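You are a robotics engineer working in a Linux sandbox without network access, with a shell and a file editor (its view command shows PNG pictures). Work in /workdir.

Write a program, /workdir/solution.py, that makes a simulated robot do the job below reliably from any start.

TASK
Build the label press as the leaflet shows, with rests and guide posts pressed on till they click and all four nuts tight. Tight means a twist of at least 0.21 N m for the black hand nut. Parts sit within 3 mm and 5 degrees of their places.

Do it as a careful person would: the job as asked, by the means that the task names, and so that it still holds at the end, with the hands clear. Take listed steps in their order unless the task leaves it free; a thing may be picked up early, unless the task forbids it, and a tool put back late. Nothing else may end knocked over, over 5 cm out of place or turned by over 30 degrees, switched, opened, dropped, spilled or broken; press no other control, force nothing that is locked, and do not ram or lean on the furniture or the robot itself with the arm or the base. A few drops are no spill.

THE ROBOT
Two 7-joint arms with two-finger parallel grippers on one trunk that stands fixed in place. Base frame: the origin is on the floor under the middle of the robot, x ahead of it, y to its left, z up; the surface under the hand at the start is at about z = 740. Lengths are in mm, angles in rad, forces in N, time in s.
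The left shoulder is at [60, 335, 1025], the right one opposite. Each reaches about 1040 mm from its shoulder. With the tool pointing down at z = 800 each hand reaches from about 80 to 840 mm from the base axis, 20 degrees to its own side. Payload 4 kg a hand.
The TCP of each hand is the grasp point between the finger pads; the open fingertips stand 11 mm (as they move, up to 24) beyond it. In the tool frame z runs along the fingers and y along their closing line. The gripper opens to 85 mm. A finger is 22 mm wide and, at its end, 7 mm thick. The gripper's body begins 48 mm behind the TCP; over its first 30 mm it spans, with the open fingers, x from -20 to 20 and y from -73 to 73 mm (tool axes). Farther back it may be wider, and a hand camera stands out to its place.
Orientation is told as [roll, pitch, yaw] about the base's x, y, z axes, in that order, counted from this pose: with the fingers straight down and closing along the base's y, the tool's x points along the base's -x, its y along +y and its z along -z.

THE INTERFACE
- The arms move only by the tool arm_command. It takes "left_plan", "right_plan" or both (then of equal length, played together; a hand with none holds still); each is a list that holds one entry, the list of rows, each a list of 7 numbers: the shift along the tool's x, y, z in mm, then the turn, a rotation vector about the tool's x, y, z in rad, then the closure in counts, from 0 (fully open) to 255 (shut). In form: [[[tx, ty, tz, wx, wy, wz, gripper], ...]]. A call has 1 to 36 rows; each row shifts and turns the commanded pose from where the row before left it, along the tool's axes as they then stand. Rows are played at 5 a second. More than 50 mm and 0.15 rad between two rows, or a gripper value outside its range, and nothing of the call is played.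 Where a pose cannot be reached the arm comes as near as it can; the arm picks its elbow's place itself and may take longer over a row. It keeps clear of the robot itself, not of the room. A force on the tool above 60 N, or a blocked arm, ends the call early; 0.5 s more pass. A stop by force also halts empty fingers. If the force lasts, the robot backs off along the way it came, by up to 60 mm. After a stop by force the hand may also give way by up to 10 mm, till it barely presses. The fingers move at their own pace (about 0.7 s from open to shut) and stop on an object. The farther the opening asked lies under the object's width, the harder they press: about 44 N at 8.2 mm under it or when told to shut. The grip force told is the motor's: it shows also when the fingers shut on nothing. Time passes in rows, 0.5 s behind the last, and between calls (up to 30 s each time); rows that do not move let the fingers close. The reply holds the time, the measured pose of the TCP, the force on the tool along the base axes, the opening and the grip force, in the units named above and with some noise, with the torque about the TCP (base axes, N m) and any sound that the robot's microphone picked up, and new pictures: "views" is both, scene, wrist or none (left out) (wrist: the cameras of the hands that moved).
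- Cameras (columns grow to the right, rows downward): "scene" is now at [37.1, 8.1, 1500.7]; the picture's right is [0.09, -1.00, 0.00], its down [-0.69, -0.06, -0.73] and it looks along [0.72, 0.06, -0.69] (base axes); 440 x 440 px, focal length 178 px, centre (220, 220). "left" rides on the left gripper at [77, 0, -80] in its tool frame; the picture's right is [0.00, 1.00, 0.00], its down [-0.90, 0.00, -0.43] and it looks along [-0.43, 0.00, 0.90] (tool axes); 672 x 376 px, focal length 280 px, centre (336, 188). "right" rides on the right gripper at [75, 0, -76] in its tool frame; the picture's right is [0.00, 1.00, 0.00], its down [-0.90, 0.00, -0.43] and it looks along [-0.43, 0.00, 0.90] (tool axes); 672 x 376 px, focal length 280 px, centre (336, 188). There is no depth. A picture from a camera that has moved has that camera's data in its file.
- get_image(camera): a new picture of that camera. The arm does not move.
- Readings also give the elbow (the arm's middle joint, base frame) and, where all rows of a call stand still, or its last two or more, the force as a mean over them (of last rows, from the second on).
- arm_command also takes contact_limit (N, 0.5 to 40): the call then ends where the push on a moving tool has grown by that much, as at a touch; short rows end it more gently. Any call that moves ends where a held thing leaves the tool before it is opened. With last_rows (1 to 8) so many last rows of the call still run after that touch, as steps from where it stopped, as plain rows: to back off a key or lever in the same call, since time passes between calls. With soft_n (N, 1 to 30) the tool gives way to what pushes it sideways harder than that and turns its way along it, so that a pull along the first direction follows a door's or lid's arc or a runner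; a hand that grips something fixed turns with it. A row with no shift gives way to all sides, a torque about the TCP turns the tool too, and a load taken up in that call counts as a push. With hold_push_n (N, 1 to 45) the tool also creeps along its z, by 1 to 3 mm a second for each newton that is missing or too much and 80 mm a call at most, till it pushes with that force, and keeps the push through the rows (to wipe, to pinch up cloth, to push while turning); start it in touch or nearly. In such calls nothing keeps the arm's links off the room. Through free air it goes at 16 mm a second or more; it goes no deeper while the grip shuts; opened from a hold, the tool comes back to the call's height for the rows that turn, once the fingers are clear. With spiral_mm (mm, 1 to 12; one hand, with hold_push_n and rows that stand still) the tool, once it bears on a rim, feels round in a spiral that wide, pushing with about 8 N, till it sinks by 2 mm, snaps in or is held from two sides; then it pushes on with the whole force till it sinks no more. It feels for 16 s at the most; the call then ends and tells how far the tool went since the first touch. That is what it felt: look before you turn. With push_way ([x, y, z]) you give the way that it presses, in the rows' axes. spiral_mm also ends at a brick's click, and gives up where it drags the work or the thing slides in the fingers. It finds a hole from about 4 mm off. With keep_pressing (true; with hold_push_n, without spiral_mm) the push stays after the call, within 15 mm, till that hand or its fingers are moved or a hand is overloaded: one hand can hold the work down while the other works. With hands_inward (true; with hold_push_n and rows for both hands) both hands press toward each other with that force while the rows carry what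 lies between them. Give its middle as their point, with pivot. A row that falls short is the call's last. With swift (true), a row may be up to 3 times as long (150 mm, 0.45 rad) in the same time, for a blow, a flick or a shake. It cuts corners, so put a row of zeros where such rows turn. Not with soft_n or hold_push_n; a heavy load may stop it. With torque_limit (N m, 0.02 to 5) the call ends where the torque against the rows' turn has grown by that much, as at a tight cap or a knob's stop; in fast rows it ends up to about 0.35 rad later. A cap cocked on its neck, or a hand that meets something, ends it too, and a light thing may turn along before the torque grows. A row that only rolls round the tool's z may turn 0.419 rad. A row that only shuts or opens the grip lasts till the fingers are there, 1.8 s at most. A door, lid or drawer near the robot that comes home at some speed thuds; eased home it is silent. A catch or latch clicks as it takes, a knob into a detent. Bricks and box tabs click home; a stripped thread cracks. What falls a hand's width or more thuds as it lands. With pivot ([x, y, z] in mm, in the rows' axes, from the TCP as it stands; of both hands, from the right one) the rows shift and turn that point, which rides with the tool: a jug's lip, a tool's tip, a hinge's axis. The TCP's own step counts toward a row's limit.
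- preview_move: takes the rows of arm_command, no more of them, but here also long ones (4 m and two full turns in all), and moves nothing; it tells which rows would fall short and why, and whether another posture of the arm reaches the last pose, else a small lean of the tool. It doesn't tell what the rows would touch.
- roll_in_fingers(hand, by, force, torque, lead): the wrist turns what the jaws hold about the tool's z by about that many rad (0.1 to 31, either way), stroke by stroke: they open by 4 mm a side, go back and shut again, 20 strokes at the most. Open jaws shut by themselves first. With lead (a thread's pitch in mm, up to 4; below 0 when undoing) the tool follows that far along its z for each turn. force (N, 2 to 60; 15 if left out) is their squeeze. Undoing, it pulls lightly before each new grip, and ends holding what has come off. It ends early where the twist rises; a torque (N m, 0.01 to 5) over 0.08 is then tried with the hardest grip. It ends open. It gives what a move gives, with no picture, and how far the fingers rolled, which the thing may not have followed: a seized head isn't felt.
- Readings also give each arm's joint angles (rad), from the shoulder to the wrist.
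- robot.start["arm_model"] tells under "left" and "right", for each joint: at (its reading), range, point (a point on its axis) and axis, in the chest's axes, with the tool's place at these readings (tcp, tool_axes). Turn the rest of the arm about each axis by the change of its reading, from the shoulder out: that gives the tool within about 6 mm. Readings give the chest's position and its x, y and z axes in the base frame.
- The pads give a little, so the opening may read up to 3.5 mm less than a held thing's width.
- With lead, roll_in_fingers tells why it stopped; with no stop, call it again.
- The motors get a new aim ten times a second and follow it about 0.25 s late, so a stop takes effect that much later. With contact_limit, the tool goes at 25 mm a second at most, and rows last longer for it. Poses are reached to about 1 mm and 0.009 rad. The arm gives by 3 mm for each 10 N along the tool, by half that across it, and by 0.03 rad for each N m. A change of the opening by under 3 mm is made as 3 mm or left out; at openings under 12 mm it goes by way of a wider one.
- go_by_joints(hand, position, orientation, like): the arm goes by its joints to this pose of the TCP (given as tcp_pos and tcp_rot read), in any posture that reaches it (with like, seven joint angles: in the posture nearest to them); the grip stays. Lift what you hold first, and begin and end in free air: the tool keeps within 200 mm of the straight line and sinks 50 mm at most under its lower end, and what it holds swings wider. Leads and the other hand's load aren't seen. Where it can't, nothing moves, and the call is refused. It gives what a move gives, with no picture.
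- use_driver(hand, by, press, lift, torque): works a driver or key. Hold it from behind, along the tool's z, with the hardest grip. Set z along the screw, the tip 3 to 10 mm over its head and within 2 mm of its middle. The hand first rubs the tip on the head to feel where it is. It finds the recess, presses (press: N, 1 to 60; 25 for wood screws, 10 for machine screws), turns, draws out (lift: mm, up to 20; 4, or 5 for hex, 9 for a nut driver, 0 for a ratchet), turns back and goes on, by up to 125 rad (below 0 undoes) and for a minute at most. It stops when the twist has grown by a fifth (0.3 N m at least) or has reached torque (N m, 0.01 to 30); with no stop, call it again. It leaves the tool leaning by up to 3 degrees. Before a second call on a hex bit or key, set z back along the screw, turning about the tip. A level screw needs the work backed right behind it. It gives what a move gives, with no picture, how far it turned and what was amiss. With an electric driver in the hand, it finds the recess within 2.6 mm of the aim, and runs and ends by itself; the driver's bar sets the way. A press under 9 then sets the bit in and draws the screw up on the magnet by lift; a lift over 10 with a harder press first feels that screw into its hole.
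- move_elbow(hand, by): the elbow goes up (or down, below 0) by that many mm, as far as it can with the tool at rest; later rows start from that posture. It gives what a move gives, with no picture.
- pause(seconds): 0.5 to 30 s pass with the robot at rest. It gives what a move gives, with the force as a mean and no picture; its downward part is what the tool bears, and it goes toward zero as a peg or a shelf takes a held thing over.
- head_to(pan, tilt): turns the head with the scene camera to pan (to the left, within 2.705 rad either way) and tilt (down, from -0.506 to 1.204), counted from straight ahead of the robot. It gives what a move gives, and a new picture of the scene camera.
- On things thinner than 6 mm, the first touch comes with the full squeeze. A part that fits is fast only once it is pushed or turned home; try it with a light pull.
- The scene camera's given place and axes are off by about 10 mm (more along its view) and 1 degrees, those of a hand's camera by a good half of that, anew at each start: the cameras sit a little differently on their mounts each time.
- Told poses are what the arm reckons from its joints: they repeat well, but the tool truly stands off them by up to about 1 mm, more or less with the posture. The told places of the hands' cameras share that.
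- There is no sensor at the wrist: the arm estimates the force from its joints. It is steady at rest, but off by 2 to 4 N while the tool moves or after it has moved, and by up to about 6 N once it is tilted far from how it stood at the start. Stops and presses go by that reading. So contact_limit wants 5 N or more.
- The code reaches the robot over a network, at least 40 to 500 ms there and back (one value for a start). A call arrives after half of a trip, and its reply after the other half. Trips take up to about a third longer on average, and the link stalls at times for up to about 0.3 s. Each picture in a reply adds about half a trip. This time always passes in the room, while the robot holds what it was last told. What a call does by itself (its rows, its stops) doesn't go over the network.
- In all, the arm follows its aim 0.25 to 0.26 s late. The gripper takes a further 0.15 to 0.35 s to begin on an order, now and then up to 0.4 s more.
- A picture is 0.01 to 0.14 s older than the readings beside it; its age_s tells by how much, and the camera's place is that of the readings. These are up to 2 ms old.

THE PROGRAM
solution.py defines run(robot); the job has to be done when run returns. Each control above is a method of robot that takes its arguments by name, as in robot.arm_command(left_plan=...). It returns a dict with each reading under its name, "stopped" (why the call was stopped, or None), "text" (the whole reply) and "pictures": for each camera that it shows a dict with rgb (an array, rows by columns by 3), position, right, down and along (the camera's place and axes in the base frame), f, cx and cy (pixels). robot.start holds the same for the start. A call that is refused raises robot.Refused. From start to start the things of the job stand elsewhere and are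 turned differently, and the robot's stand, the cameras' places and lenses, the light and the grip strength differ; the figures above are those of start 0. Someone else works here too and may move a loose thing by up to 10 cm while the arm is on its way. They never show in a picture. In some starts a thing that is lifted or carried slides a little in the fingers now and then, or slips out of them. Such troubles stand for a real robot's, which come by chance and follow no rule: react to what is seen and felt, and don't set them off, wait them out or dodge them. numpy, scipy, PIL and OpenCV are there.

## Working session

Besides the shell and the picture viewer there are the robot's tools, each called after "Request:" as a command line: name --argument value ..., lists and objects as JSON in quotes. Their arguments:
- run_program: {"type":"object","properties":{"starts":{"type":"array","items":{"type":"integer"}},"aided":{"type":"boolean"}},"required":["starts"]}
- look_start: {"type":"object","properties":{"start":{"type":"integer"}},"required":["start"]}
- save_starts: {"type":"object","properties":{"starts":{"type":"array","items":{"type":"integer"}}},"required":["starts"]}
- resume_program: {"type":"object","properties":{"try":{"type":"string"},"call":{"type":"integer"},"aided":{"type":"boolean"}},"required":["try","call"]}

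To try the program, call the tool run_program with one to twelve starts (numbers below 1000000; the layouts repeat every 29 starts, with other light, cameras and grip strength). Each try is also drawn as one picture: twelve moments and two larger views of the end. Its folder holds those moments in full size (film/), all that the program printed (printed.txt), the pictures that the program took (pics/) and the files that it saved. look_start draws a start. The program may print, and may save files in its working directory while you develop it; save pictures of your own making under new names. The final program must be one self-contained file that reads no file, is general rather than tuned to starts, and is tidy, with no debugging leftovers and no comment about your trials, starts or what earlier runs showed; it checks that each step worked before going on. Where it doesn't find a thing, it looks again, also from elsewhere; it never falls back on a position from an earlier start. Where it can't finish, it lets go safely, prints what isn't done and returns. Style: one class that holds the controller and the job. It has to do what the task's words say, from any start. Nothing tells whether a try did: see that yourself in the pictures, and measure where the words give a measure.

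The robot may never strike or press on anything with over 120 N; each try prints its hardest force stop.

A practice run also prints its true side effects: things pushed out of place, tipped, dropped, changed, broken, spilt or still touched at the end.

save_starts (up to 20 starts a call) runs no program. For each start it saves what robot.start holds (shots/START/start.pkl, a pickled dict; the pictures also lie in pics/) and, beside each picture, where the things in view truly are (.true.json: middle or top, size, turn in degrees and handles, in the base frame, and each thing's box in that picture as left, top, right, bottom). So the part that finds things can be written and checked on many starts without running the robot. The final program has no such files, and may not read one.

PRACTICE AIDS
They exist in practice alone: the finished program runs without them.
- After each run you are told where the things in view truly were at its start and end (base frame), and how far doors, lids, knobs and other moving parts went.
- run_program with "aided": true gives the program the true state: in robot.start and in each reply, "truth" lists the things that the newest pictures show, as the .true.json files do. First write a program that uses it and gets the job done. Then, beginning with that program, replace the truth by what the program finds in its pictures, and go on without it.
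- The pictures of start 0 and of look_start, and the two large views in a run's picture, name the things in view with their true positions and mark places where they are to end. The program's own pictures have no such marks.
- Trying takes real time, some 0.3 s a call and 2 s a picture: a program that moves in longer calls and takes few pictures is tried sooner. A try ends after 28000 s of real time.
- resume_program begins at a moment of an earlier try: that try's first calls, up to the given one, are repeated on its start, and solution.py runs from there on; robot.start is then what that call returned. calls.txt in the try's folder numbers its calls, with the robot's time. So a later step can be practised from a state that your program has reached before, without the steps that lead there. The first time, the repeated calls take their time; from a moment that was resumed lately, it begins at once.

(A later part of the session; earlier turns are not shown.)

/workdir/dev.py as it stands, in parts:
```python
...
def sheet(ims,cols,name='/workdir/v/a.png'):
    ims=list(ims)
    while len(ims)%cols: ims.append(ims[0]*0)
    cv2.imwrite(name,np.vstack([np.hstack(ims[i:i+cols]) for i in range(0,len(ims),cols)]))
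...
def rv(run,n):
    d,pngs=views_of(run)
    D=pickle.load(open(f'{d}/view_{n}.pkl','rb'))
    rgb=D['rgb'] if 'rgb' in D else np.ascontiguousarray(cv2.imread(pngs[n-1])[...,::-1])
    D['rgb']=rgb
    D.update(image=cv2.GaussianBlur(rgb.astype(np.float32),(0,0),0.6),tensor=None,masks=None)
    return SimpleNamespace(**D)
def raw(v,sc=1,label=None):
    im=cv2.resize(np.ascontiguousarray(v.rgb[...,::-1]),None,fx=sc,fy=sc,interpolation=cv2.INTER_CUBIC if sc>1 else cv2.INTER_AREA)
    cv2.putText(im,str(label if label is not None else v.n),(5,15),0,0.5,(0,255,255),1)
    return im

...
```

Request:
run_program --starts '[178,185,189,187,190,191,192,193,194,195,196,197]' --aided true

```text
start 178: the program ran to its end; ended at 233 s after 85 calls; force stops 0; side effects: none; picture: runs/039_start178/film.png
truly, at the start (base frame, mm): press board middle [800.0, 18.0, 776.0], turned -96.0 degrees; white platen middle [586.0, 222.0, 745.0], turned -111.0 degrees; hinge bar middle [871.0, -331.0, 759.0], turned -87.0 degrees; printing screen middle [784.0, 298.0, 750.0], turned -92.0 degrees; brass strip middle [581.0, 22.0, 745.0], turned -90.0 degrees; blue bearing block middle [761.0, -220.0, 750.0], turned -89.0 degrees; yellow bearing top middle [758.0, -313.0, 747.0], turned -93.0 degrees; blue bearing block middle [716.0, -269.0, 750.0], turned -97.0 degrees; yellow bearing top middle [738.0, -393.0, 747.0], turned -62.0 degrees; red rubber rest middle [541.0, 306.0, 746.0], turned -79.0 degrees; red rubber rest middle [577.0, 362.0, 746.0], turned -83.0 degrees; white guide post middle [621.0, 134.0, 755.0], turned -81.0 degrees; white guide post middle [700.0, -175.0, 755.0], turned -94.0 degrees; black hand nut middle [644.0, -202.0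, 748.0], turned -112.0 degrees; black hand nut middle [570.0, -215.0, 748.0], turned -117.0 degrees; black hand nut middle [543.0, -296.0, 748.0], turned -85.0 degrees
truly, at the end (base frame, mm): press board middle [800.0, 18.0, 776.0], turned -96.0 degrees; white platen middle [661.0, 129.0, 745.0], turned -99.0 degrees; hinge bar middle [871.0, -331.0, 759.0], turned -87.0 degrees; printing screen middle [784.0, 298.0, 750.0], turned -92.0 degrees; brass strip middle [581.0, 22.0, 745.0], turned -90.0 degrees; blue bearing block middle [761.0, -220.0, 750.0], turned -89.0 degrees; yellow bearing top middle [758.0, -313.0, 747.0], turned -93.0 degrees; blue bearing block middle [716.0, -269.0, 750.0], turned -97.0 degrees; yellow bearing top middle [738.0, -393.0, 747.0], turned -62.0 degrees; red rubber rest middle [541.0, 306.0, 746.0], turned -79.0 degrees; red rubber rest middle [577.0, 362.0, 746.0], turned -83.0 degrees; white guide post middle [584.0, 150.0, 755.0], turned -81.0 degrees; white guide post middle [700.0, -175.0, 755.0], turned -94.0 degrees; black hand nut middle [644.0, -202.0, 748.0], turned -112.0 degrees; black hand nut middle [570.0, -215.0, 748.0], turned -117.0 degrees; black hand nut middle [543.0, -296.0, 748.0], turned -85.0 degrees
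TROUBLE step 1 RuntimeError('the white platen slipped out of the fingers')
TROUBLE step 1 RuntimeError('a white platen lies where it cannot be gripped')
TROUBLE step 1 RuntimeError('a white platen lies where it cannot be gripped')
GIVEN UP 'a white platen lies where it cannot be gripped'
Stopped: 'a white platen lies where it cannot be gripped'. Not done: fit a white platen, fit a red rubber rest, fit a red rubber rest, fit a white guide post, fit a white guide post, fit a blue bearing block, fit a blue bearing block, fit a hinge bar, fit a yellow bearing top, fit a yellow bearing top, fit a black hand nut, fit a black hand nut, fit a printing screen, fit a brass strip, fit a black hand nut, fit a black hand nut, slide the press back.
calls 85 t 232.60

start 185: the program ran to its end; ended at 2922 s after 961 calls; force stops 0; side effects: none; picture: runs/039_start185/film.png
truly, at the start (base frame, mm): press board middle [769.0, 0.0, 776.0], turned -86.0 degrees; white platen middle [595.0, 249.0, 745.0], turned -65.0 degrees; hinge bar middle [855.0, -322.0, 759.0], turned -92.0 degrees; printing screen middle [785.0, 339.0, 750.0], turned -79.0 degrees; brass strip middle [545.0, -34.0, 745.0], turned -89.0 degrees; blue bearing block middle [731.0, -208.0, 750.0], turned -67.0 degrees; yellow bearing top middle [721.0, -331.0, 747.0], turned -89.0 degrees; blue bearing block middle [761.0, -271.0, 750.0], turned -70.0 degrees; yellow bearing top middle [760.0, -421.0, 747.0], turned -101.0 degrees; red rubber rest middle [562.0, 366.0, 746.0], turned -106.0 degrees; red rubber rest middle [575.0, 421.0, 746.0], turned -105.0 degrees; white guide post middle [609.0, 75.0, 755.0], turned -82.0 degrees; white guide post middle [566.0, -137.0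, 755.0], turned -108.0 degrees; black hand nut middle [654.0, -216.0, 748.0], turned -84.0 degrees; black hand nut middle [602.0, -244.0, 748.0], turned -107.0 degrees; black hand nut middle [593.0, -345.0, 748.0], turned -91.0 degrees
truly, at the end (base frame, mm): press board middle [770.0, -2.0, 776.0], turned -87.0 degrees; hinge bar middle [842.0, 4.0, 799.0], turned -87.0 degrees; printing screen middle [759.0, -2.0, 788.0], turned -87.0 degrees; brass strip middle [838.0, 3.0, 801.0], turned -87.0 degrees; blue bearing block middle [850.0, 115.0, 776.0], turned -87.0 degrees; yellow bearing top middle [861.0, -109.0, 793.0], turned -87.0 degrees; blue bearing block middle [862.0, -108.0, 776.0], turned -87.0 degrees; yellow bearing top middle [850.0, 115.0, 793.0], turned -87.0 degrees; white guide post middle [695.0, 100.0, 781.0], turned -79.0 degrees; white guide post middle [706.0, -111.0, 781.0], turned -105.0 degrees; black hand nut middle [870.0, 116.0, 808.0], turned 177.0 degrees; black hand nut middle [840.0, -51.0, 814.0], turned -116.0 degrees; black hand nut middle [882.0, -108.0, 808.0], turned -107.0 degrees; black hand nut middle [834.0, 59.0, 814.0], turned -136.0 degrees
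TROUBLE step 1 RuntimeError('the white platen slipped out of the fingers')
TROUBLE step 2 RuntimeError('the red rubber rest slipped out of the fingers')
TROUBLE step 3 RuntimeError('the red rubber rest slipped out of the fingers')
TROUBLE step 8 RuntimeError('the hinge bar slipped out of the fingers')
TROUBLE step 9 RuntimeError('the yellow bearing top slipped out of the fingers')
TROUBLE step 10 RuntimeError('the yellow bearing top slipped out of the fingers')
TROUBLE step 11 RuntimeError('the black hand nut slipped out of the fingers')
TROUBLE step 12 RuntimeError('the black hand nut slipped out of the fingers')
TROUBLE step 12 Refused('it found no way there; nothing moved')
TROUBLE step 13 RuntimeError('the printing screen slipped out of the fingers')
TROUBLE step 14 RuntimeError('the brass strip slipped out of the fingers')
The press is built.
calls 961 t 2922.20

start 189: the program ran to its end; ended at 2934 s after 824 calls; force stops 0; side effects: none; picture: runs/039_start189/film.png
truly, at the start (base frame, mm): press board middle [793.0, 0.0, 776.0], turned -85.0 degrees; white platen middle [599.0, 243.0, 745.0], turned -63.0 degrees; hinge bar middle [863.0, -347.0, 759.0], turned -75.0 degrees; printing screen middle [796.0, 302.0, 750.0], turned -99.0 degrees; brass strip middle [587.0, -23.0, 745.0], turned -95.0 degrees; blue bearing block middle [761.0, -180.0, 750.0], turned -100.0 degrees; yellow bearing top middle [732.0, -317.0, 747.0], turned -90.0 degrees; blue bearing block middle [752.0, -248.0, 750.0], turned -70.0 degrees; yellow bearing top middle [734.0, -385.0, 747.0], turned -101.0 degrees; red rubber rest middle [570.0, 326.0, 746.0], turned -85.0 degrees; red rubber rest middle [652.0, 356.0, 746.0], turned -112.0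 degrees; white guide post middle [542.0, 158.0, 755.0], turned -110.0 degrees; white guide post middle [634.0, -148.0, 755.0], turned -93.0 degrees; black hand nut middle [596.0, -191.0, 748.0], turned -102.0 degrees; black hand nut middle [668.0, -228.0, 748.0], turned -69.0 degrees; black hand nut middle [600.0, -338.0, 748.0], turned -115.0 degrees
truly, at the end (base frame, mm): press board middle [790.0, 0.0, 776.0], turned -85.0 degrees; hinge bar middle [862.0, 6.0, 799.0], turned -85.0 degrees; printing screen middle [779.0, -1.0, 788.0], turned -85.0 degrees; brass strip middle [858.0, 5.0, 801.0], turned -85.0 degrees; blue bearing block middle [885.0, -104.0, 776.0], turned -85.0 degrees; yellow bearing top middle [884.0, -104.0, 793.0], turned -85.0 degrees; blue bearing block middle [866.0, 118.0, 776.0], turned -85.0 degrees; yellow bearing top middle [866.0, 118.0, 793.0], turned -86.0 degrees; white guide post middle [711.0, 99.0, 781.0], turned -120.0 degrees; white guide post middle [729.0, -111.0, 781.0], turned -86.0 degrees; black hand nut middle [862.0, -49.0, 814.0], turned -23.0 degrees; black hand nut middle [886.0, 121.0, 808.0], turned -62.0 degrees; black hand nut middle [905.0, -103.0, 808.0], turned -122.0 degrees; black hand nut middle [853.0, 60.0, 814.0], turned -83.0 degrees
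TROUBLE step 1 RuntimeError('the white platen slipped out of the fingers')
TROUBLE step 2 RuntimeError('the red rubber rest slipped out of the fingers')
TROUBLE step 6 RuntimeError('the blue bearing block slipped out of the fingers')
TROUBLE step 9 RuntimeError('the yellow bearing top slipped out of the fingers')
TROUBLE step 10 RuntimeError('the yellow bearing top slipped out of the fingers')
TROUBLE step 11 RuntimeError('the black hand nut slipped out of the fingers')
TROUBLE step 16 RuntimeError('the black hand nut slipped out of the fingers')
The press is built.
calls 824 t 2933.50

start 187: the program ran to its end; ended at 491 s after 202 calls; force stops 0; side effects: none; picture: runs/039_start187/film.png
truly, at the start (base frame, mm): press board middle [756.0, -17.0, 776.0], turned -88.0 degrees; white platen middle [576.0, 227.0, 745.0], turned -100.0 degrees; hinge bar middle [886.0, -324.0, 759.0], turned -67.0 degrees; printing screen middle [780.0, 291.0, 750.0], turned -98.0 degrees; brass strip middle [568.0, 6.0, 745.0], turned -98.0 degrees; blue bearing block middle [725.0, -195.0, 750.0], turned -72.0 degrees; yellow bearing top middle [739.0, -332.0, 747.0], turned -81.0 degrees; blue bearing block middle [718.0, -279.0, 750.0], turned -96.0 degrees; yellow bearing top middle [760.0, -394.0, 747.0], turned -88.0 degrees; red rubber rest middle [544.0, 311.0, 746.0], turned -79.0 degrees; red rubber rest middle [627.0, 429.0, 746.0], turned -128.0 degrees; white guide post middle [603.0, 129.0, 755.0], turned -85.0 degrees; white guide post middle [599.0, -136.0, 755.0], turned -74.0 degrees; black hand nut middle [627.0, -214.0, 748.0], turned -109.0 degrees; black hand nut middle [559.0, -189.0, 748.0], turned -83.0 degrees; black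 hand nut middle [563.0, -334.0, 748.0], turned -87.0 degrees
truly, at the end (base frame, mm): press board middle [756.0, -17.0, 776.0], turned -88.0 degrees; white platen middle [614.0, 115.0, 763.0], turned -113.0 degrees; hinge bar middle [886.0, -324.0, 759.0], turned -67.0 degrees; printing screen middle [780.0, 291.0, 750.0], turned -98.0 degrees; brass strip middle [568.0, 6.0, 745.0], turned -98.0 degrees; blue bearing block middle [725.0, -195.0, 750.0], turned -72.0 degrees; yellow bearing top middle [739.0, -332.0, 747.0], turned -81.0 degrees; blue bearing block middle [718.0, -279.0, 750.0], turned -96.0 degrees; yellow bearing top middle [760.0, -394.0, 747.0], turned -88.0 degrees; white guide post middle [599.0, -136.0, 755.0], turned -74.0 degrees; black hand nut middle [627.0, -214.0, 748.0], turned -109.0 degrees; black hand nut middle [559.0, -189.0, 748.0], turned -83.0 degrees; black hand nut middle [563.0, -334.0, 748.0], turned -87.0 degrees; black hand nut middle [572.0, -399.0, 748.0], turned -52.0 degrees
TROUBLE step 1 RuntimeError('the white platen slipped out of the fingers')
TROUBLE step 1 RuntimeError('a white platen cannot be found')
TROUBLE step 1 RuntimeError('a white platen cannot be found')
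GIVEN UP 'a white platen cannot be found'
Stopped: 'a white platen cannot be found'. Not done: fit a white platen, fit a red rubber rest, fit a red rubber rest, fit a white guide post, fit a white guide post, fit a blue bearing block, fit a blue bearing block, fit a hinge bar, fit a yellow bearing top, fit a yellow bearing top, fit a black hand nut, fit a black hand nut, fit a printing screen, fit a brass strip, fit a black hand nut, fit a black hand nut, slide the press back.
calls 202 t 491.00

start 190: the program ran to its end; ended at 2378 s after 739 calls; force stops 0; side effects: none; picture: runs/039_start190/film.png
truly, at the start (base frame, mm): press board middle [759.0, -3.0, 776.0], turned -77.0 degrees; white platen middle [631.0, 246.0, 745.0], turned -84.0 degrees; hinge bar middle [836.0, -310.0, 759.0], turned -96.0 degrees; printing screen middle [783.0, 272.0, 750.0], turned -89.0 degrees; brass strip middle [541.0, 33.0, 745.0], turned -89.0 degrees; blue bearing block middle [723.0, -190.0, 750.0], turned -93.0 degrees; yellow bearing top middle [747.0, -331.0, 747.0], turned -114.0 degrees; blue bearing block middle [734.0, -269.0, 750.0], turned -80.0 degrees; yellow bearing top middle [718.0, -419.0, 747.0], turned -107.0 degrees; red rubber rest middle [548.0, 256.0, 746.0], turned -63.0 degrees; red rubber rest middle [656.0, 392.0, 746.0], turned -76.0 degrees; white guide post middle [578.0, 81.0, 755.0], turned -101.0 degrees; white guide post middle [556.0, -115.0, 755.0], turned -113.0 degrees; black hand nut middle [654.0, -212.0, 748.0], turned -77.0 degrees; black hand nut middle [626.0, -280.0, 748.0], turned -75.0 degrees; black hand nut middle [562.0, -281.0, 748.0], turned -113.0 degrees
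truly, at the end (base frame, mm): press board middle [758.0, -3.0, 776.0], turned -76.0 degrees; hinge bar middle [828.0, 13.0, 799.0], turned -76.0 degrees; printing screen middle [747.0, -6.0, 788.0], turned -76.0 degrees; brass strip middle [824.0, 13.0, 801.0], turned -76.0 degrees; blue bearing block middle [868.0, -91.0, 776.0], turned -76.0 degrees; yellow bearing top middle [867.0, -91.0, 793.0], turned -75.0 degrees; blue bearing block middle [813.0, 127.0, 776.0], turned -76.0 degrees; yellow bearing top middle [813.0, 126.0, 793.0], turned -76.0 degrees; white guide post middle [716.0, -123.0, 781.0], turned -89.0 degrees; white guide post middle [664.0, 82.0, 781.0], turned -87.0 degrees; black hand nut middle [810.0, 65.0, 814.0], turned -34.0 degrees; black hand nut middle [888.0, -86.0, 808.0], turned -79.0 degrees; black hand nut middle [833.0, 131.0, 808.0], turned -110.0 degrees; black hand nut middle [837.0, -41.0, 814.0], turned -32.0 degrees
TROUBLE step 1 RuntimeError('the white platen slipped out of the fingers')
TROUBLE step 2 RuntimeError('the red rubber rest slipped out of the fingers')
TROUBLE step 4 RuntimeError('the white guide post slipped out of the fingers')
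TROUBLE step 5 RuntimeError('the white guide post slipped out of the fingers')
TROUBLE step 6 RuntimeError('the blue bearing block slipped out of the fingers')
TROUBLE step 11 RuntimeError('the black hand nut slipped out of the fingers')
TROUBLE step 12 RuntimeError('the black hand nut slipped out of the fingers')
The press is built.
calls 739 t 2377.90

start 191: the program ran to its end; ended at 3931 s after 1339 calls; force stops 0; side effects: none; picture: runs/039_start191/film.png
truly, at the start (base frame, mm): press board middle [735.0, -22.0, 776.0], turned -90.0 degrees; white platen middle [597.0, 250.0, 745.0], turned -81.0 degrees; hinge bar middle [873.0, -308.0, 759.0], turned -75.0 degrees; printing screen middle [792.0, 307.0, 750.0], turned -90.0 degrees; brass strip middle [545.0, 17.0, 745.0], turned -86.0 degrees; blue bearing block middle [727.0, -198.0, 750.0], turned -82.0 degrees; yellow bearing top middle [720.0, -332.0, 747.0], turned -85.0 degrees; blue bearing block middle [758.0, -268.0, 750.0], turned -114.0 degrees; yellow bearing top middle [727.0, -394.0, 747.0], turned -76.0 degrees; red rubber rest middle [594.0, 371.0, 746.0], turned -123.0 degrees; white guide post middle [556.0, 161.0, 755.0], turned -60.0 degrees; white guide post middle [661.0, -204.0, 755.0], turned -115.0 degrees; black hand nut middle [598.0, -193.0, 748.0], turned -103.0 degrees; black hand nut middle [654.0, -275.0, 748.0], turned -94.0 degrees; black hand nut middle [582.0, -289.0, 748.0], turned -74.0 degrees; black hand nut middle [612.0, -378.0, 748.0], turned -103.0 degrees
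truly, at the end (base frame, mm): press board middle [805.0, -16.0, 776.0], turned -89.0 degrees; hinge bar middle [876.0, -14.0, 799.0], turned -89.0 degrees; printing screen middle [793.0, -15.0, 788.0], turned -89.0 degrees; brass strip middle [872.0, -14.0, 801.0], turned -89.0 degrees; blue bearing block middle [888.0, 97.0, 776.0], turned -89.0 degrees; yellow bearing top middle [888.0, 96.0, 793.0], turned -89.0 degrees; blue bearing block middle [891.0, -126.0, 776.0], turned -89.0 degrees; yellow bearing top middle [891.0, -126.0, 793.0], turned -89.0 degrees; white guide post middle [733.0, 89.0, 781.0], turned -74.0 degrees; white guide post middle [736.0, -122.0, 781.0], turned -136.0 degrees; black hand nut middle [912.0, -126.0, 808.0], turned -128.0 degrees; black hand nut middle [909.0, 98.0, 808.0], turned -86.0 degrees; black hand nut middle [870.0, 41.0, 814.0], turned -107.0 degrees; black hand nut middle [872.0, -69.0, 814.0], turned -169.0 degrees
TROUBLE step 0 RuntimeError('the left camera could not be calibrated')
TROUBLE step 1 RuntimeError('the white platen slipped out of the fingers')
TROUBLE step 2 RuntimeError('the red rubber rest slipped out of the fingers')
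TROUBLE step 4 RuntimeError('the white guide post slipped out of the fingers')
TROUBLE step 7 RuntimeError('the blue bearing block slipped out of the fingers')
TROUBLE step 10 RuntimeError('the yellow bearing top slipped out of the fingers')
TROUBLE step 14 RuntimeError('the brass strip slipped out of the fingers')
solution.py:1820: UserWarning: Gimbal lock detected. Setting third angle to zero since it is not possible to uniquely determine all angles.
  with open('log.txt','a') as f: f.write(' '.join(_fmt(x) for x in a)+'\n')
TROUBLE step 14 RuntimeError('a part keeps falling over')
TROUBLE step 15 RuntimeError('the black hand nut slipped out of the fingers')
TROUBLE step 16 RuntimeError('the black hand nut slipped out of the fingers')
The press is built.
calls 1339 t 3930.90

start 192: the program ran to its end; ended at 2360 s after 728 calls; force stops 0; side effects: none; picture: runs/039_start192/film.png
truly, at the start (base frame, mm): press board middle [781.0, 4.0, 776.0], turned -92.0 degrees; white platen middle [617.0, 227.0, 745.0], turned -80.0 degrees; hinge bar middle [820.0, -304.0, 759.0], turned -88.0 degrees; printing screen middle [795.0, 327.0, 750.0], turned -74.0 degrees; brass strip middle [603.0, 29.0, 745.0], turned -97.0 degrees; blue bearing block middle [734.0, -184.0, 750.0], turned -101.0 degrees; yellow bearing top middle [734.0, -319.0, 747.0], turned -90.0 degrees; blue bearing block middle [728.0, -263.0, 750.0], turned -83.0 degrees; yellow bearing top middle [734.0, -384.0, 747.0], turned -67.0 degrees; red rubber rest middle [624.0, 365.0, 746.0], turned -120.0 degrees; red rubber rest middle [552.0, 337.0, 746.0], turned -93.0 degrees; white guide post middle [554.0, 170.0, 755.0], turned -101.0 degrees; white guide post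 middle [613.0, -144.0, 755.0], turned -121.0 degrees; black hand nut middle [663.0, -171.0, 748.0], turned -68.0 degrees; black hand nut middle [562.0, -265.0, 748.0], turned -92.0 degrees; black hand nut middle [644.0, -344.0, 748.0], turned -74.0 degrees
truly, at the end (base frame, mm): press board middle [780.0, 4.0, 776.0], turned -93.0 degrees; hinge bar middle [852.0, 2.0, 799.0], turned -93.0 degrees; printing screen middle [767.0, 6.0, 788.0], turned -93.0 degrees; brass strip middle [847.0, 2.0, 801.0], turned -93.0 degrees; blue bearing block middle [859.0, -111.0, 776.0], turned -93.0 degrees; yellow bearing top middle [870.0, 113.0, 793.0], turned -93.0 degrees; blue bearing block middle [870.0, 113.0, 776.0], turned -92.0 degrees; yellow bearing top middle [859.0, -111.0, 793.0], turned -92.0 degrees; white guide post middle [705.0, -98.0, 781.0], turned 168.0 degrees; white guide post middle [715.0, 113.0, 781.0], turned -92.0 degrees; black hand nut middle [891.0, 111.0, 808.0], turned -96.0 degrees; black hand nut middle [849.0, 57.0, 814.0], turned -84.0 degrees; black hand nut middle [880.0, -112.0, 808.0], turned -95.0 degrees; black hand nut middle [844.0, -53.0, 814.0], turned -75.0 degrees
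TROUBLE step 1 RuntimeError('the white platen slipped out of the fingers')
TROUBLE step 1 RuntimeError('the white platen slipped out of the fingers')
TROUBLE step 1 RuntimeError('the white platen slipped out of the fingers')
TROUBLE step 2 RuntimeError('the red rubber rest slipped out of the fingers')
TROUBLE step 3 RuntimeError('the red rubber rest slipped out of the fingers')
TROUBLE step 4 RuntimeError('the white guide post slipped out of the fingers')
TROUBLE step 9 RuntimeError('the yellow bearing top slipped out of the fingers')
TROUBLE step 13 RuntimeError('the printing screen slipped out of the fingers')
The press is built.
calls 728 t 2359.40

start 193: the program ran to its end; ended at 456 s after 173 calls; force stops 0; side effects: none; picture: runs/039_start193/film.png
truly, at the start (base frame, mm): press board middle [786.0, 31.0, 776.0], turned -89.0 degrees; white platen middle [569.0, 227.0, 745.0], turned -75.0 degrees; hinge bar middle [855.0, -312.0, 759.0], turned -75.0 degrees; printing screen middle [788.0, 336.0, 750.0], turned -105.0 degrees; brass strip middle [581.0, -3.0, 745.0], turned -98.0 degrees; blue bearing block middle [739.0, -222.0, 750.0], turned -89.0 degrees; yellow bearing top middle [752.0, -293.0, 747.0], turned -78.0 degrees; blue bearing block middle [750.0, -159.0, 750.0], turned -91.0 degrees; yellow bearing top middle [727.0, -352.0, 747.0], turned -77.0 degrees; red rubber rest middle [613.0, 339.0, 746.0], turned -111.0 degrees; red rubber rest middle [633.0, 447.0, 746.0], turned -123.0 degrees; white guide post middle [623.0, 109.0, 755.0], turned -69.0 degrees; white guide post middle [662.0, -227.0, 755.0], turned -69.0 degrees; black hand nut middle [657.0, -182.0, 748.0], turned -91.0 degrees; black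 hand nut middle [585.0, -181.0, 748.0], turned -96.0 degrees; black hand nut middle [596.0, -251.0, 748.0], turned -107.0 degrees
truly, at the end (base frame, mm): press board middle [786.0, 31.0, 776.0], turned -89.0 degrees; white platen middle [757.0, 30.0, 771.0], turned -88.0 degrees; hinge bar middle [855.0, -312.0, 759.0], turned -75.0 degrees; printing screen middle [788.0, 336.0, 750.0], turned -105.0 degrees; brass strip middle [581.0, -3.0, 745.0], turned -98.0 degrees; blue bearing block middle [739.0, -222.0, 750.0], turned -89.0 degrees; yellow bearing top middle [752.0, -293.0, 747.0], turned -78.0 degrees; blue bearing block middle [750.0, -159.0, 750.0], turned -91.0 degrees; yellow bearing top middle [727.0, -352.0, 747.0], turned -77.0 degrees; red rubber rest middle [690.0, 89.0, 772.0], turned -156.0 degrees; red rubber rest middle [693.0, -31.0, 772.0], turned -166.0 degrees; white guide post middle [744.0, 92.0, 776.0], turned -105.0 degrees; black hand nut middle [657.0, -182.0, 748.0], turned -91.0 degrees; black hand nut middle [585.0, -181.0, 748.0], turned -96.0 degrees; black hand nut middle [596.0, -251.0, 748.0], turned -107.0 degrees; black hand nut middle [607.0, -407.0, 748.0], turned -108.0 degrees
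TROUBLE step 2 RuntimeError('the red rubber rest slipped out of the fingers')
TROUBLE step 3 RuntimeError('the red rubber rest slipped out of the fingers')
TROUBLE step 4 RuntimeError('the white guide post slipped out of the fingers')
TROUBLE step 4 RuntimeError('a white guide post lies where it cannot be gripped')
TROUBLE step 4 RuntimeError('a white guide post lies where it cannot be gripped')
GIVEN UP 'a white guide post lies where it cannot be gripped'
Stopped: 'a white guide post lies where it cannot be gripped'. Not done: fit a white guide post, fit a white guide post, fit a blue bearing block, fit a blue bearing block, fit a hinge bar, fit a yellow bearing top, fit a yellow bearing top, fit a black hand nut, fit a black hand nut, fit a printing screen, fit a brass strip, fit a black hand nut, fit a black hand nut, slide the press back.
calls 173 t 455.90

start 194: the program ran to its end; ended at 2395 s after 772 calls; force stops 0; side effects: none; picture: runs/039_start194/film.png
truly, at the start (base frame, mm): press board middle [792.0, 20.0, 776.0], turned -88.0 degrees; white platen middle [596.0, 222.0, 745.0], turned -69.0 degrees; hinge bar middle [853.0, -273.0, 759.0], turned -96.0 degrees; printing screen middle [795.0, 318.0, 750.0], turned -73.0 degrees; brass strip middle [547.0, 19.0, 745.0], turned -88.0 degrees; blue bearing block middle [747.0, -178.0, 750.0], turned -70.0 degrees; yellow bearing top middle [720.0, -322.0, 747.0], turned -106.0 degrees; blue bearing block middle [756.0, -244.0, 750.0], turned -98.0 degrees; yellow bearing top middle [743.0, -382.0, 747.0], turned -94.0 degrees; red rubber rest middle [584.0, 311.0, 746.0], turned -66.0 degrees; red rubber rest middle [628.0, 379.0, 746.0], turned -125.0 degrees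; white guide post middle [570.0, 137.0, 755.0], turned -77.0 degrees; white guide post middle [630.0, -5.0, 755.0], turned -63.0 degrees; black hand nut middle [645.0, -170.0, 748.0], turned -79.0 degrees; black hand nut middle [628.0, -259.0, 748.0], turned -90.0 degrees; black hand nut middle [560.0, -301.0, 748.0], turned -111.0 degrees
truly, at the end (base frame, mm): press board middle [790.0, 20.0, 776.0], turned -88.0 degrees; hinge bar middle [862.0, 23.0, 799.0], turned -88.0 degrees; printing screen middle [779.0, 19.0, 788.0], turned -88.0 degrees; brass strip middle [858.0, 23.0, 801.0], turned -88.0 degrees; blue bearing block middle [871.0, 135.0, 776.0], turned -88.0 degrees; yellow bearing top middle [879.0, -88.0, 793.0], turned -88.0 degrees; blue bearing block middle [880.0, -88.0, 776.0], turned -88.0 degrees; yellow bearing top middle [871.0, 135.0, 793.0], turned -88.0 degrees; white guide post middle [724.0, -88.0, 781.0], turned -105.0 degrees; white guide post middle [716.0, 123.0, 781.0], turned -61.0 degrees; black hand nut middle [900.0, -88.0, 808.0], turned -150.0 degrees; black hand nut middle [891.0, 136.0, 808.0], turned -67.0 degrees; black hand nut middle [859.0, -32.0, 814.0], turned -108.0 degrees; black hand nut middle [855.0, 78.0, 814.0], turned -48.0 degrees
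TROUBLE step 2 RuntimeError('the red rubber rest slipped out of the fingers')
TROUBLE step 5 RuntimeError('the white guide post slipped out of the fingers')
TROUBLE step 6 RuntimeError('the blue bearing block slipped out of the fingers')
TROUBLE step 9 RuntimeError('the yellow bearing top slipped out of the fingers')
TROUBLE step 9 RuntimeError('the yellow bearing top slipped out of the fingers')
TROUBLE step 11 RuntimeError('the black hand nut slipped out of the fingers')
TROUBLE step 12 RuntimeError('the black hand nut slipped out of the fingers')
TROUBLE step 13 RuntimeError('the printing screen slipped out of the fingers')
The press is built.
calls 772 t 2394.90

start 195: the program ran to its end; ended at 2412 s after 757 calls; force stops 0; side effects: none; picture: runs/039_start195/film.png
truly, at the start (base frame, mm): press board middle [749.0, -17.0, 776.0], turned -85.0 degrees; white platen middle [606.0, 238.0, 745.0], turned -103.0 degrees; hinge bar middle [889.0, -317.0, 759.0], turned -110.0 degrees; printing screen middle [784.0, 262.0, 750.0], turned -79.0 degrees; brass strip middle [565.0, -28.0, 745.0], turned -99.0 degrees; blue bearing block middle [761.0, -213.0, 750.0], turned -71.0 degrees; yellow bearing top middle [749.0, -316.0, 747.0], turned -102.0 degrees; blue bearing block middle [714.0, -271.0, 750.0], turned -90.0 degrees; yellow bearing top middle [752.0, -411.0, 747.0], turned -59.0 degrees; red rubber rest middle [587.0, 337.0, 746.0], turned -69.0 degrees; white guide post middle [564.0, 77.0, 755.0], turned -114.0 degrees; white guide post middle [589.0, -138.0, 755.0], turned -86.0 degrees; black hand nut middle [650.0, -195.0, 748.0], turned -89.0 degrees; black hand nut middle [563.0, -181.0, 748.0], turned -94.0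 degrees; black hand nut middle [592.0, -249.0, 748.0], turned -103.0 degrees; black hand nut middle [601.0, -416.0, 748.0], turned -70.0 degrees
truly, at the end (base frame, mm): press board middle [819.0, -31.0, 776.0], turned -83.0 degrees; hinge bar middle [891.0, -23.0, 799.0], turned -83.0 degrees; printing screen middle [808.0, -32.0, 788.0], turned -83.0 degrees; brass strip middle [887.0, -23.0, 801.0], turned -83.0 degrees; blue bearing block middle [891.0, 90.0, 776.0], turned -83.0 degrees; yellow bearing top middle [917.0, -133.0, 793.0], turned 97.0 degrees; blue bearing block middle [917.0, -132.0, 776.0], turned -83.0 degrees; yellow bearing top middle [891.0, 90.0, 793.0], turned -83.0 degrees; white guide post middle [762.0, -144.0, 781.0], turned -125.0 degrees; white guide post middle [737.0, 65.0, 781.0], turned -75.0 degrees; black hand nut middle [937.0, -130.0, 808.0], turned -114.0 degrees; black hand nut middle [911.0, 92.0, 808.0], turned -72.0 degrees; black hand nut middle [893.0, -79.0, 814.0], turned -73.0 degrees; black hand nut middle [880.0, 31.0, 814.0], turned -81.0 degrees
TROUBLE step 0 RuntimeError('the left camera could not be calibrated')
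TROUBLE step 1 RuntimeError('the white platen slipped out of the fingers')
TROUBLE step 4 RuntimeError('the white guide post slipped out of the fingers')
TROUBLE step 6 RuntimeError('the blue bearing block slipped out of the fingers')
TROUBLE step 9 RuntimeError('the yellow bearing top slipped out of the fingers')
TROUBLE step 10 RuntimeError('the yellow bearing top slipped out of the fingers')
TROUBLE step 12 RuntimeError('the black hand nut slipped out of the fingers')
TROUBLE step 13 RuntimeError('the printing screen slipped out of the fingers')
TROUBLE step 15 RuntimeError('the black hand nut slipped out of the fingers')
The press is built.
calls 757 t 2411.90

start 196: the program ran to its end; ended at 2719 s after 871 calls; force stops 0; side effects: none; picture: runs/039_start196/film.png
truly, at the start (base frame, mm): press board middle [767.0, 20.0, 776.0], turned -95.0 degrees; white platen middle [583.0, 250.0, 745.0], turned -96.0 degrees; hinge bar middle [875.0, -343.0, 759.0], turned -78.0 degrees; printing screen middle [778.0, 332.0, 750.0], turned -82.0 degrees; brass strip middle [589.0, -20.0, 745.0], turned -96.0 degrees; blue bearing block middle [773.0, -164.0, 750.0], turned -82.0 degrees; yellow bearing top middle [728.0, -296.0, 747.0], turned -105.0 degrees; blue bearing block middle [751.0, -214.0, 750.0], turned -96.0 degrees; yellow bearing top middle [761.0, -377.0, 747.0], turned -89.0 degrees; red rubber rest middle [628.0, 332.0, 746.0], turned -68.0 degrees; red rubber rest middle [557.0, 413.0, 746.0], turned -76.0 degrees; white guide post middle [609.0, 147.0, 755.0], turned -88.0 degrees; white guide post middle [685.0, -243.0, 755.0], turned -113.0 degrees; black hand nut middle [652.0, -189.0, 748.0], turned -56.0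 degrees; black hand nut middle [590.0, -232.0, 748.0], turned -98.0 degrees; black hand nut middle [610.0, -344.0, 748.0], turned -60.0 degrees
truly, at the end (base frame, mm): press board middle [765.0, 19.0, 776.0], turned -95.0 degrees; hinge bar middle [837.0, 12.0, 799.0], turned -95.0 degrees; printing screen middle [754.0, 20.0, 788.0], turned -96.0 degrees; brass strip middle [832.0, 13.0, 801.0], turned -96.0 degrees; blue bearing block middle [840.0, -100.0, 776.0], turned -95.0 degrees; yellow bearing top middle [839.0, -100.0, 793.0], turned -95.0 degrees; blue bearing block middle [860.0, 124.0, 776.0], turned 85.0 degrees; yellow bearing top middle [860.0, 124.0, 793.0], turned -95.0 degrees; white guide post middle [705.0, 131.0, 781.0], turned 161.0 degrees; white guide post middle [686.0, -80.0, 781.0], turned 33.0 degrees; black hand nut middle [881.0, 122.0, 808.0], turned -92.0 degrees; black hand nut middle [827.0, -42.0, 814.0], turned -116.0 degrees; black hand nut middle [861.0, -102.0, 808.0], turned -83.0 degrees; black hand nut middle [837.0, 68.0, 814.0], turned -96.0 degrees
TROUBLE step 2 RuntimeError('the red rubber rest slipped out of the fingers')
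TROUBLE step 4 RuntimeError('the white guide post slipped out of the fingers')
TROUBLE step 5 RuntimeError('the white guide post slipped out of the fingers')
TROUBLE step 6 RuntimeError('the blue bearing block slipped out of the fingers')
TROUBLE step 7 RuntimeError('the blue bearing block slipped out of the fingers')
TROUBLE step 8 RuntimeError('the hinge bar slipped out of the fingers')
TROUBLE step 9 RuntimeError('the yellow bearing top slipped out of the fingers')
TROUBLE step 10 RuntimeError('the yellow bearing top slipped out of the fingers')
TROUBLE step 11 RuntimeError('the black hand nut slipped out of the fingers')
TROUBLE step 13 RuntimeError('the printing screen slipped out of the fingers')
The press is built.
calls 871 t 2719.40

start 197: the program ran to its end; ended at 966 s after 382 calls; force stops 0; side effects: sp guide0 on the floor; picture: runs/039_start197/film.png
truly, at the start (base frame, mm): press board middle [741.0, 20.0, 776.0], turned -85.0 degrees; white platen middle [587.0, 252.0, 745.0], turned -75.0 degrees; hinge bar middle [893.0, -270.0, 759.0], turned -70.0 degrees; printing screen middle [773.0, 293.0, 750.0], turned -92.0 degrees; brass strip middle [563.0, -4.0, 745.0], turned -75.0 degrees; blue bearing block middle [765.0, -164.0, 750.0], turned -117.0 degrees; yellow bearing top middle [724.0, -335.0, 747.0], turned -89.0 degrees; blue bearing block middle [715.0, -258.0, 750.0], turned -82.0 degrees; yellow bearing top middle [753.0, -425.0, 747.0], turned -77.0 degrees; red rubber rest middle [630.0, 338.0, 746.0], turned -94.0 degrees; white guide post middle [554.0, 107.0, 755.0], turned -66.0 degrees; white guide post middle [601.0, -153.0, 755.0], turned -56.0 degrees; black hand nut middle [645.0, -216.0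, 748.0], turned -88.0 degrees; black hand nut middle [635.0, -285.0, 748.0], turned -103.0 degrees; black hand nut middle [553.0, -255.0, 748.0], turned -95.0 degrees; black hand nut middle [667.0, -384.0, 748.0], turned -103.0 degrees
truly, at the end (base frame, mm): press board middle [741.0, 20.0, 776.0], turned -85.0 degrees; white platen middle [711.0, 18.0, 771.0], turned -85.0 degrees; hinge bar middle [893.0, -270.0, 759.0], turned -70.0 degrees; printing screen middle [773.0, 293.0, 750.0], turned -92.0 degrees; brass strip middle [563.0, -4.0, 745.0], turned -75.0 degrees; blue bearing block middle [765.0, -164.0, 750.0], turned -117.0 degrees; yellow bearing top middle [724.0, -335.0, 747.0], turned -89.0 degrees; blue bearing block middle [715.0, -258.0, 750.0], turned -82.0 degrees; yellow bearing top middle [753.0, -425.0, 747.0], turned -77.0 degrees; white guide post middle [601.0, -153.0, 755.0], turned -56.0 degrees; black hand nut middle [645.0, -216.0, 748.0], turned -88.0 degrees; black hand nut middle [635.0, -285.0, 748.0], turned -103.0 degrees; black hand nut middle [553.0, -255.0, 748.0], turned -95.0 degrees; black hand nut middle [667.0, -384.0, 748.0], turned -103.0 degrees
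TROUBLE step 2 RuntimeError('the red rubber rest slipped out of the fingers')
TROUBLE step 3 RuntimeError('the red rubber rest slipped out of the fingers')
TROUBLE step 4 RuntimeError('the white guide post slipped out of the fingers')
TROUBLE step 4 RuntimeError('a white guide post cannot be found')
TROUBLE step 4 RuntimeError('a white guide post cannot be found')
GIVEN UP 'a white guide post cannot be found'
Stopped: 'a white guide post cannot be found'. Not done: fit a white guide post, fit a white guide post, fit a blue bearing block, fit a blue bearing block, fit a hinge bar, fit a yellow bearing top, fit a yellow bearing top, fit a black hand nut, fit a black hand nut, fit a printing screen, fit a brass strip, fit a black hand nut, fit a black hand nut, slide the press back.
calls 382 t 966.20
```

```bash
cd /workdir; cat ev.py; python3 ev.py 039_start178 60; echo; python3 ev.py 039_start193 60 | tail -30; echo; python3 ev.py 039_start187 60 | tail -40
```

```text
# recovery events of a run with the truth beside each close look
import sys,re,pickle,numpy as np
run=sys.argv[1]; N=int(sys.argv[2]) if len(sys.argv)>2 else 30; n=0
skip=int(sys.argv[3]) if len(sys.argv)>3 else 0
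def tr(view,name,near):
    for k in (1,0,2,3,-1):
        try: T=pickle.load(open(f'/workdir/runs/{run}/view_{view+k}.pkl','rb'))['truth']
        except Exception: continue
        T=[t for t in (T or []) if t['name']==name and np.hypot(*(np.array(t['centre'][:2])-near))<90]
        if T: return [(t['centre'],t['yaw'],t['tilt']) for t in T]
for l in open(f'/workdir/runs/{run}/log.txt'):
    l=l.rstrip()
    if l.startswith(('INJECT','closely','stand_up','put_down','TROUBLE','picked False')):
        if l.startswith('TROUBLE') and 'slipped' in l: continue
        if l.startswith('closely'):
            m=re.match(r'closely (.*) \[\s*(\S+)\s+(\S+).*views (\d+) -> (.*) cpu',l)
            l=f'closely {m[1].split()[-1]} v{m[4]} at {float(m[2]):.0f},{float(m[3]):.0f} -> {m[5]}  TRUE {tr(int(m[4]),m[1],np.array([float(m[2]),float(m[3])]))}'
        n+=1
        if n>skip: print(l[:190])
        if n>=N+skip: break
INJECT white platen row 9 of 22
closely platen v20 at 659,111 -> <660.3 128.3 740.0 | 0.0 0.0 171.3>  TRUE [([661.0, 129.0, 745.0], -99.0, 0)]
stand_up white platen <660.3 128.3 740.0 | 0.0 0.0 171.3>
put_down white guide post <585.0 150.0 740.0 | 0.0 0.0 0.0> left w 19 tool <569.9 154.1 770.6 | 179.6 -35.1 -14.4>
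stand_up white platen <660.3 128.7 739.8 | -0.0 -0.0 171.3>
TROUBLE step 1 RuntimeError('a white platen lies where it cannot be gripped')
closely platen v28 at 661,129 -> <660.3 128.4 740.0 | 0.0 0.0 171.2>  TRUE [([661.0, 129.0, 745.0], -99.0, 0)]
stand_up white platen <660.3 128.4 740.0 | 0.0 0.0 171.2>
TROUBLE step 1 RuntimeError('a white platen lies where it cannot be gripped')

INJECT red rubber rest row 14 of 21
closely rest v23 at 681,120 -> <681.1 117.5 765.5 | 0.0 0.0 59.6>  TRUE [([681.0, 118.0, 772.0], -126.0, 0)]
INJECT red rubber rest row 21 of 30
closely rest v33 at 681,46 -> <681.2 43.3 765.5 | 0.0 0.0 -153.9>  TRUE [([690.0, 89.0, 772.0], -156.0, 0), ([682.0, 43.0, 772.0], -154.0, 0)]
INJECT white guide post row 20 of 27
closely post v43 at 712,141 -> <729.7 94.9 774.9 | 90.0 80.5 77.5>  TRUE [([744.0, 92.0, 776.0], -105.0, 90)]
stand_up white guide post <729.7 94.9 774.9 | 90.0 80.5 77.5>
TROUBLE step 4 RuntimeError('a white guide post lies where it cannot be gripped')
closely post v49 at 736,93 -> <728.9 95.0 775.0 | 90.0 -69.8 77.7>  TRUE [([744.0, 92.0, 776.0], -105.0, 90)]
stand_up white guide post <728.9 95.0 775.0 | 90.0 -69.8 77.7>
TROUBLE step 4 RuntimeError('a white guide post lies where it cannot be gripped')

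INJECT white platen row 10 of 23
closely platen v20 at 613,115 -> None  TRUE [([614.0, 115.0, 763.0], -113.0, 30)]
closely platen v24 at 668,77 -> None  TRUE [([614.0, 115.0, 763.0], -113.0, 30)]
closely platen v32 at 636,157 -> None  TRUE [([614.0, 115.0, 763.0], -113.0, 30)]
closely platen v38 at 766,255 -> None  TRUE None
TROUBLE step 1 RuntimeError('a white platen cannot be found')
closely platen v50 at 605,98 -> None  TRUE [([614.0, 115.0, 763.0], -113.0, 30)]
closely platen v54 at 619,132 -> None  TRUE [([614.0, 115.0, 763.0], -113.0, 30)]
closely platen v58 at 668,77 -> None  TRUE [([614.0, 115.0, 763.0], -113.0, 30)]
closely platen v66 at 636,159 -> None  TRUE [([614.0, 115.0, 763.0], -113.0, 30)]
closely platen v72 at 768,274 -> None  TRUE None
TROUBLE step 1 RuntimeError('a white platen cannot be found')
```

```bash
cd /workdir && cat > /tmp/x.py <<'EOF'
import sys; sys.path.insert(0,'/workdir')
from dev import *
ims=[raw(rv('039_start178',28)),raw(rv('039_start187',20)),raw(rv('039_start187',21)),raw(rv('039_start187',23)),raw(rv('039_start193',49)),raw(rv('039_start193',50))]
sheet(ims,2)
EOF
python3 /tmp/x.py; grep -v '^  #' runs/039_start178/log.txt | head -60 | cut -c1-220
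```

```text
=== step 0 look over the table after call 0 t 0.00
  take_in platen:None->[585.0, 221.0] strip:None->[581.0, 22.0] nut:None->[644.0, -202.0] nut:None->[570.0, -215.0] post:None->[620.0, 133.0] post:None->[699.0, -175.0]
  take_in rest:None->[578.0, 362.0] rest:None->[542.0, 307.0]
  take_in screen:None->[766.0, 299.0]
  take_in block:None->[757.0, -220.0] block:None->[712.0, -269.0]
  take_in top:None->[737.0, -394.0] top:None->[758.0, -315.0] nut:None->[544.0, -295.0] nut:None->[585.0, -402.0]
  take_in bar:None->[870.0, -331.0]
=== step 1 fit a white platen after call 35 t 93.50
pick white platen <588.1 220.1 739.8 | 0.0 0.0 157.9> right cost 12.81 w 56 72 hd 68 lean 35
  touch 10 left -0.21
picked True
INJECT white platen row 9 of 22
TROUBLE step 1 RuntimeError('the white platen slipped out of the fingers')
Traceback (most recent call last):
  File "solution.py", line 1896, in go
    try: step()
         ~~~~^^
  File "solution.py", line 1732, in fit_part
    self.bring(plan, raised(self.board @ place @ plan.goal_turn, entry + 12))
    ~~~~~~~~~~^^^^^^^^^^^^^^^^^^^^^^^^^^^^^^^^^^^^^^^^^^^^^^^^^^^^^^^^^^^^^^^
  File "solution.py", line 1355, in bring
    stopped = self.play({hand: [within_reach(hand, tool) for tool in tools]})
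  File "solution.py", line 1054, in play
    raise RuntimeError(f"the {plan.part.form.name} slipped out of the fingers")
RuntimeError: the white platen slipped out of the fingers

clear_hands
  board <800.0 17.9 765.0 | -0.0 -0.1 -6.4> share 1.00 439.00
find white platen [692.51 104.75 805.52] fallen True
  board <800.0 18.0 765.4 | 0.1 -0.1 -6.4> share 0.97 212.50
closely white platen [658.75 111.44 750.  ] views 20 -> <660.3 128.3 740.0 | 0.0 0.0 171.3> cpu 5.00
found <660.3 128.3 740.0 | 0.0 0.0 171.3>
stand_up white platen <660.3 128.3 740.0 | 0.0 0.0 171.3>
make_room white platen
pick white guide post <620.9 133.2 740.0 | 0.0 -0.0 0.0> left cost 2.63 w 19 35 hd -15 lean 35
  touch 10 left 0.00
picked True
put_down white guide post <585.0 150.0 740.0 | 0.0 0.0 0.0> left w 19 tool <569.9 154.1 770.6 | 179.6 -35.1 -14.4>
  touch 8 left 4.28
stand_up white platen <660.3 128.7 739.8 | -0.0 -0.0 171.3>
make_room white platen
TROUBLE step 1 RuntimeError('a white platen lies where it cannot be gripped')
Traceback (most recent call last):
  File "solution.py", line 1896, in go
    try: step()
         ~~~~^^
  File "solution.py", line 1730, in fit_part
    plan = self.take(form, reached, leans)
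  File "solution.py", line 1411, in take
    self.stand_up(parts[0])
    ~~~~~~~~~~~~~^^^^^^^^^^
  File "solution.py", line 1874, in stand_up
    self.note('stand_up',part.form.name,part.frame); super().stand_up(part)
                                                     ~~~~~~~~~~~~~~~~^^^^^^
  File "solution.py", line 1460, in stand_up
    return self.make_room(part)
           ~~~~~~~~~~~~~~^^^^^^
  File "solution.py", line 1878, in make_room
    self.note('make_room',part.form.name); super().make_room(part)
                                           ~~~~~~~~~~~~~~~~~^^^^^^
```

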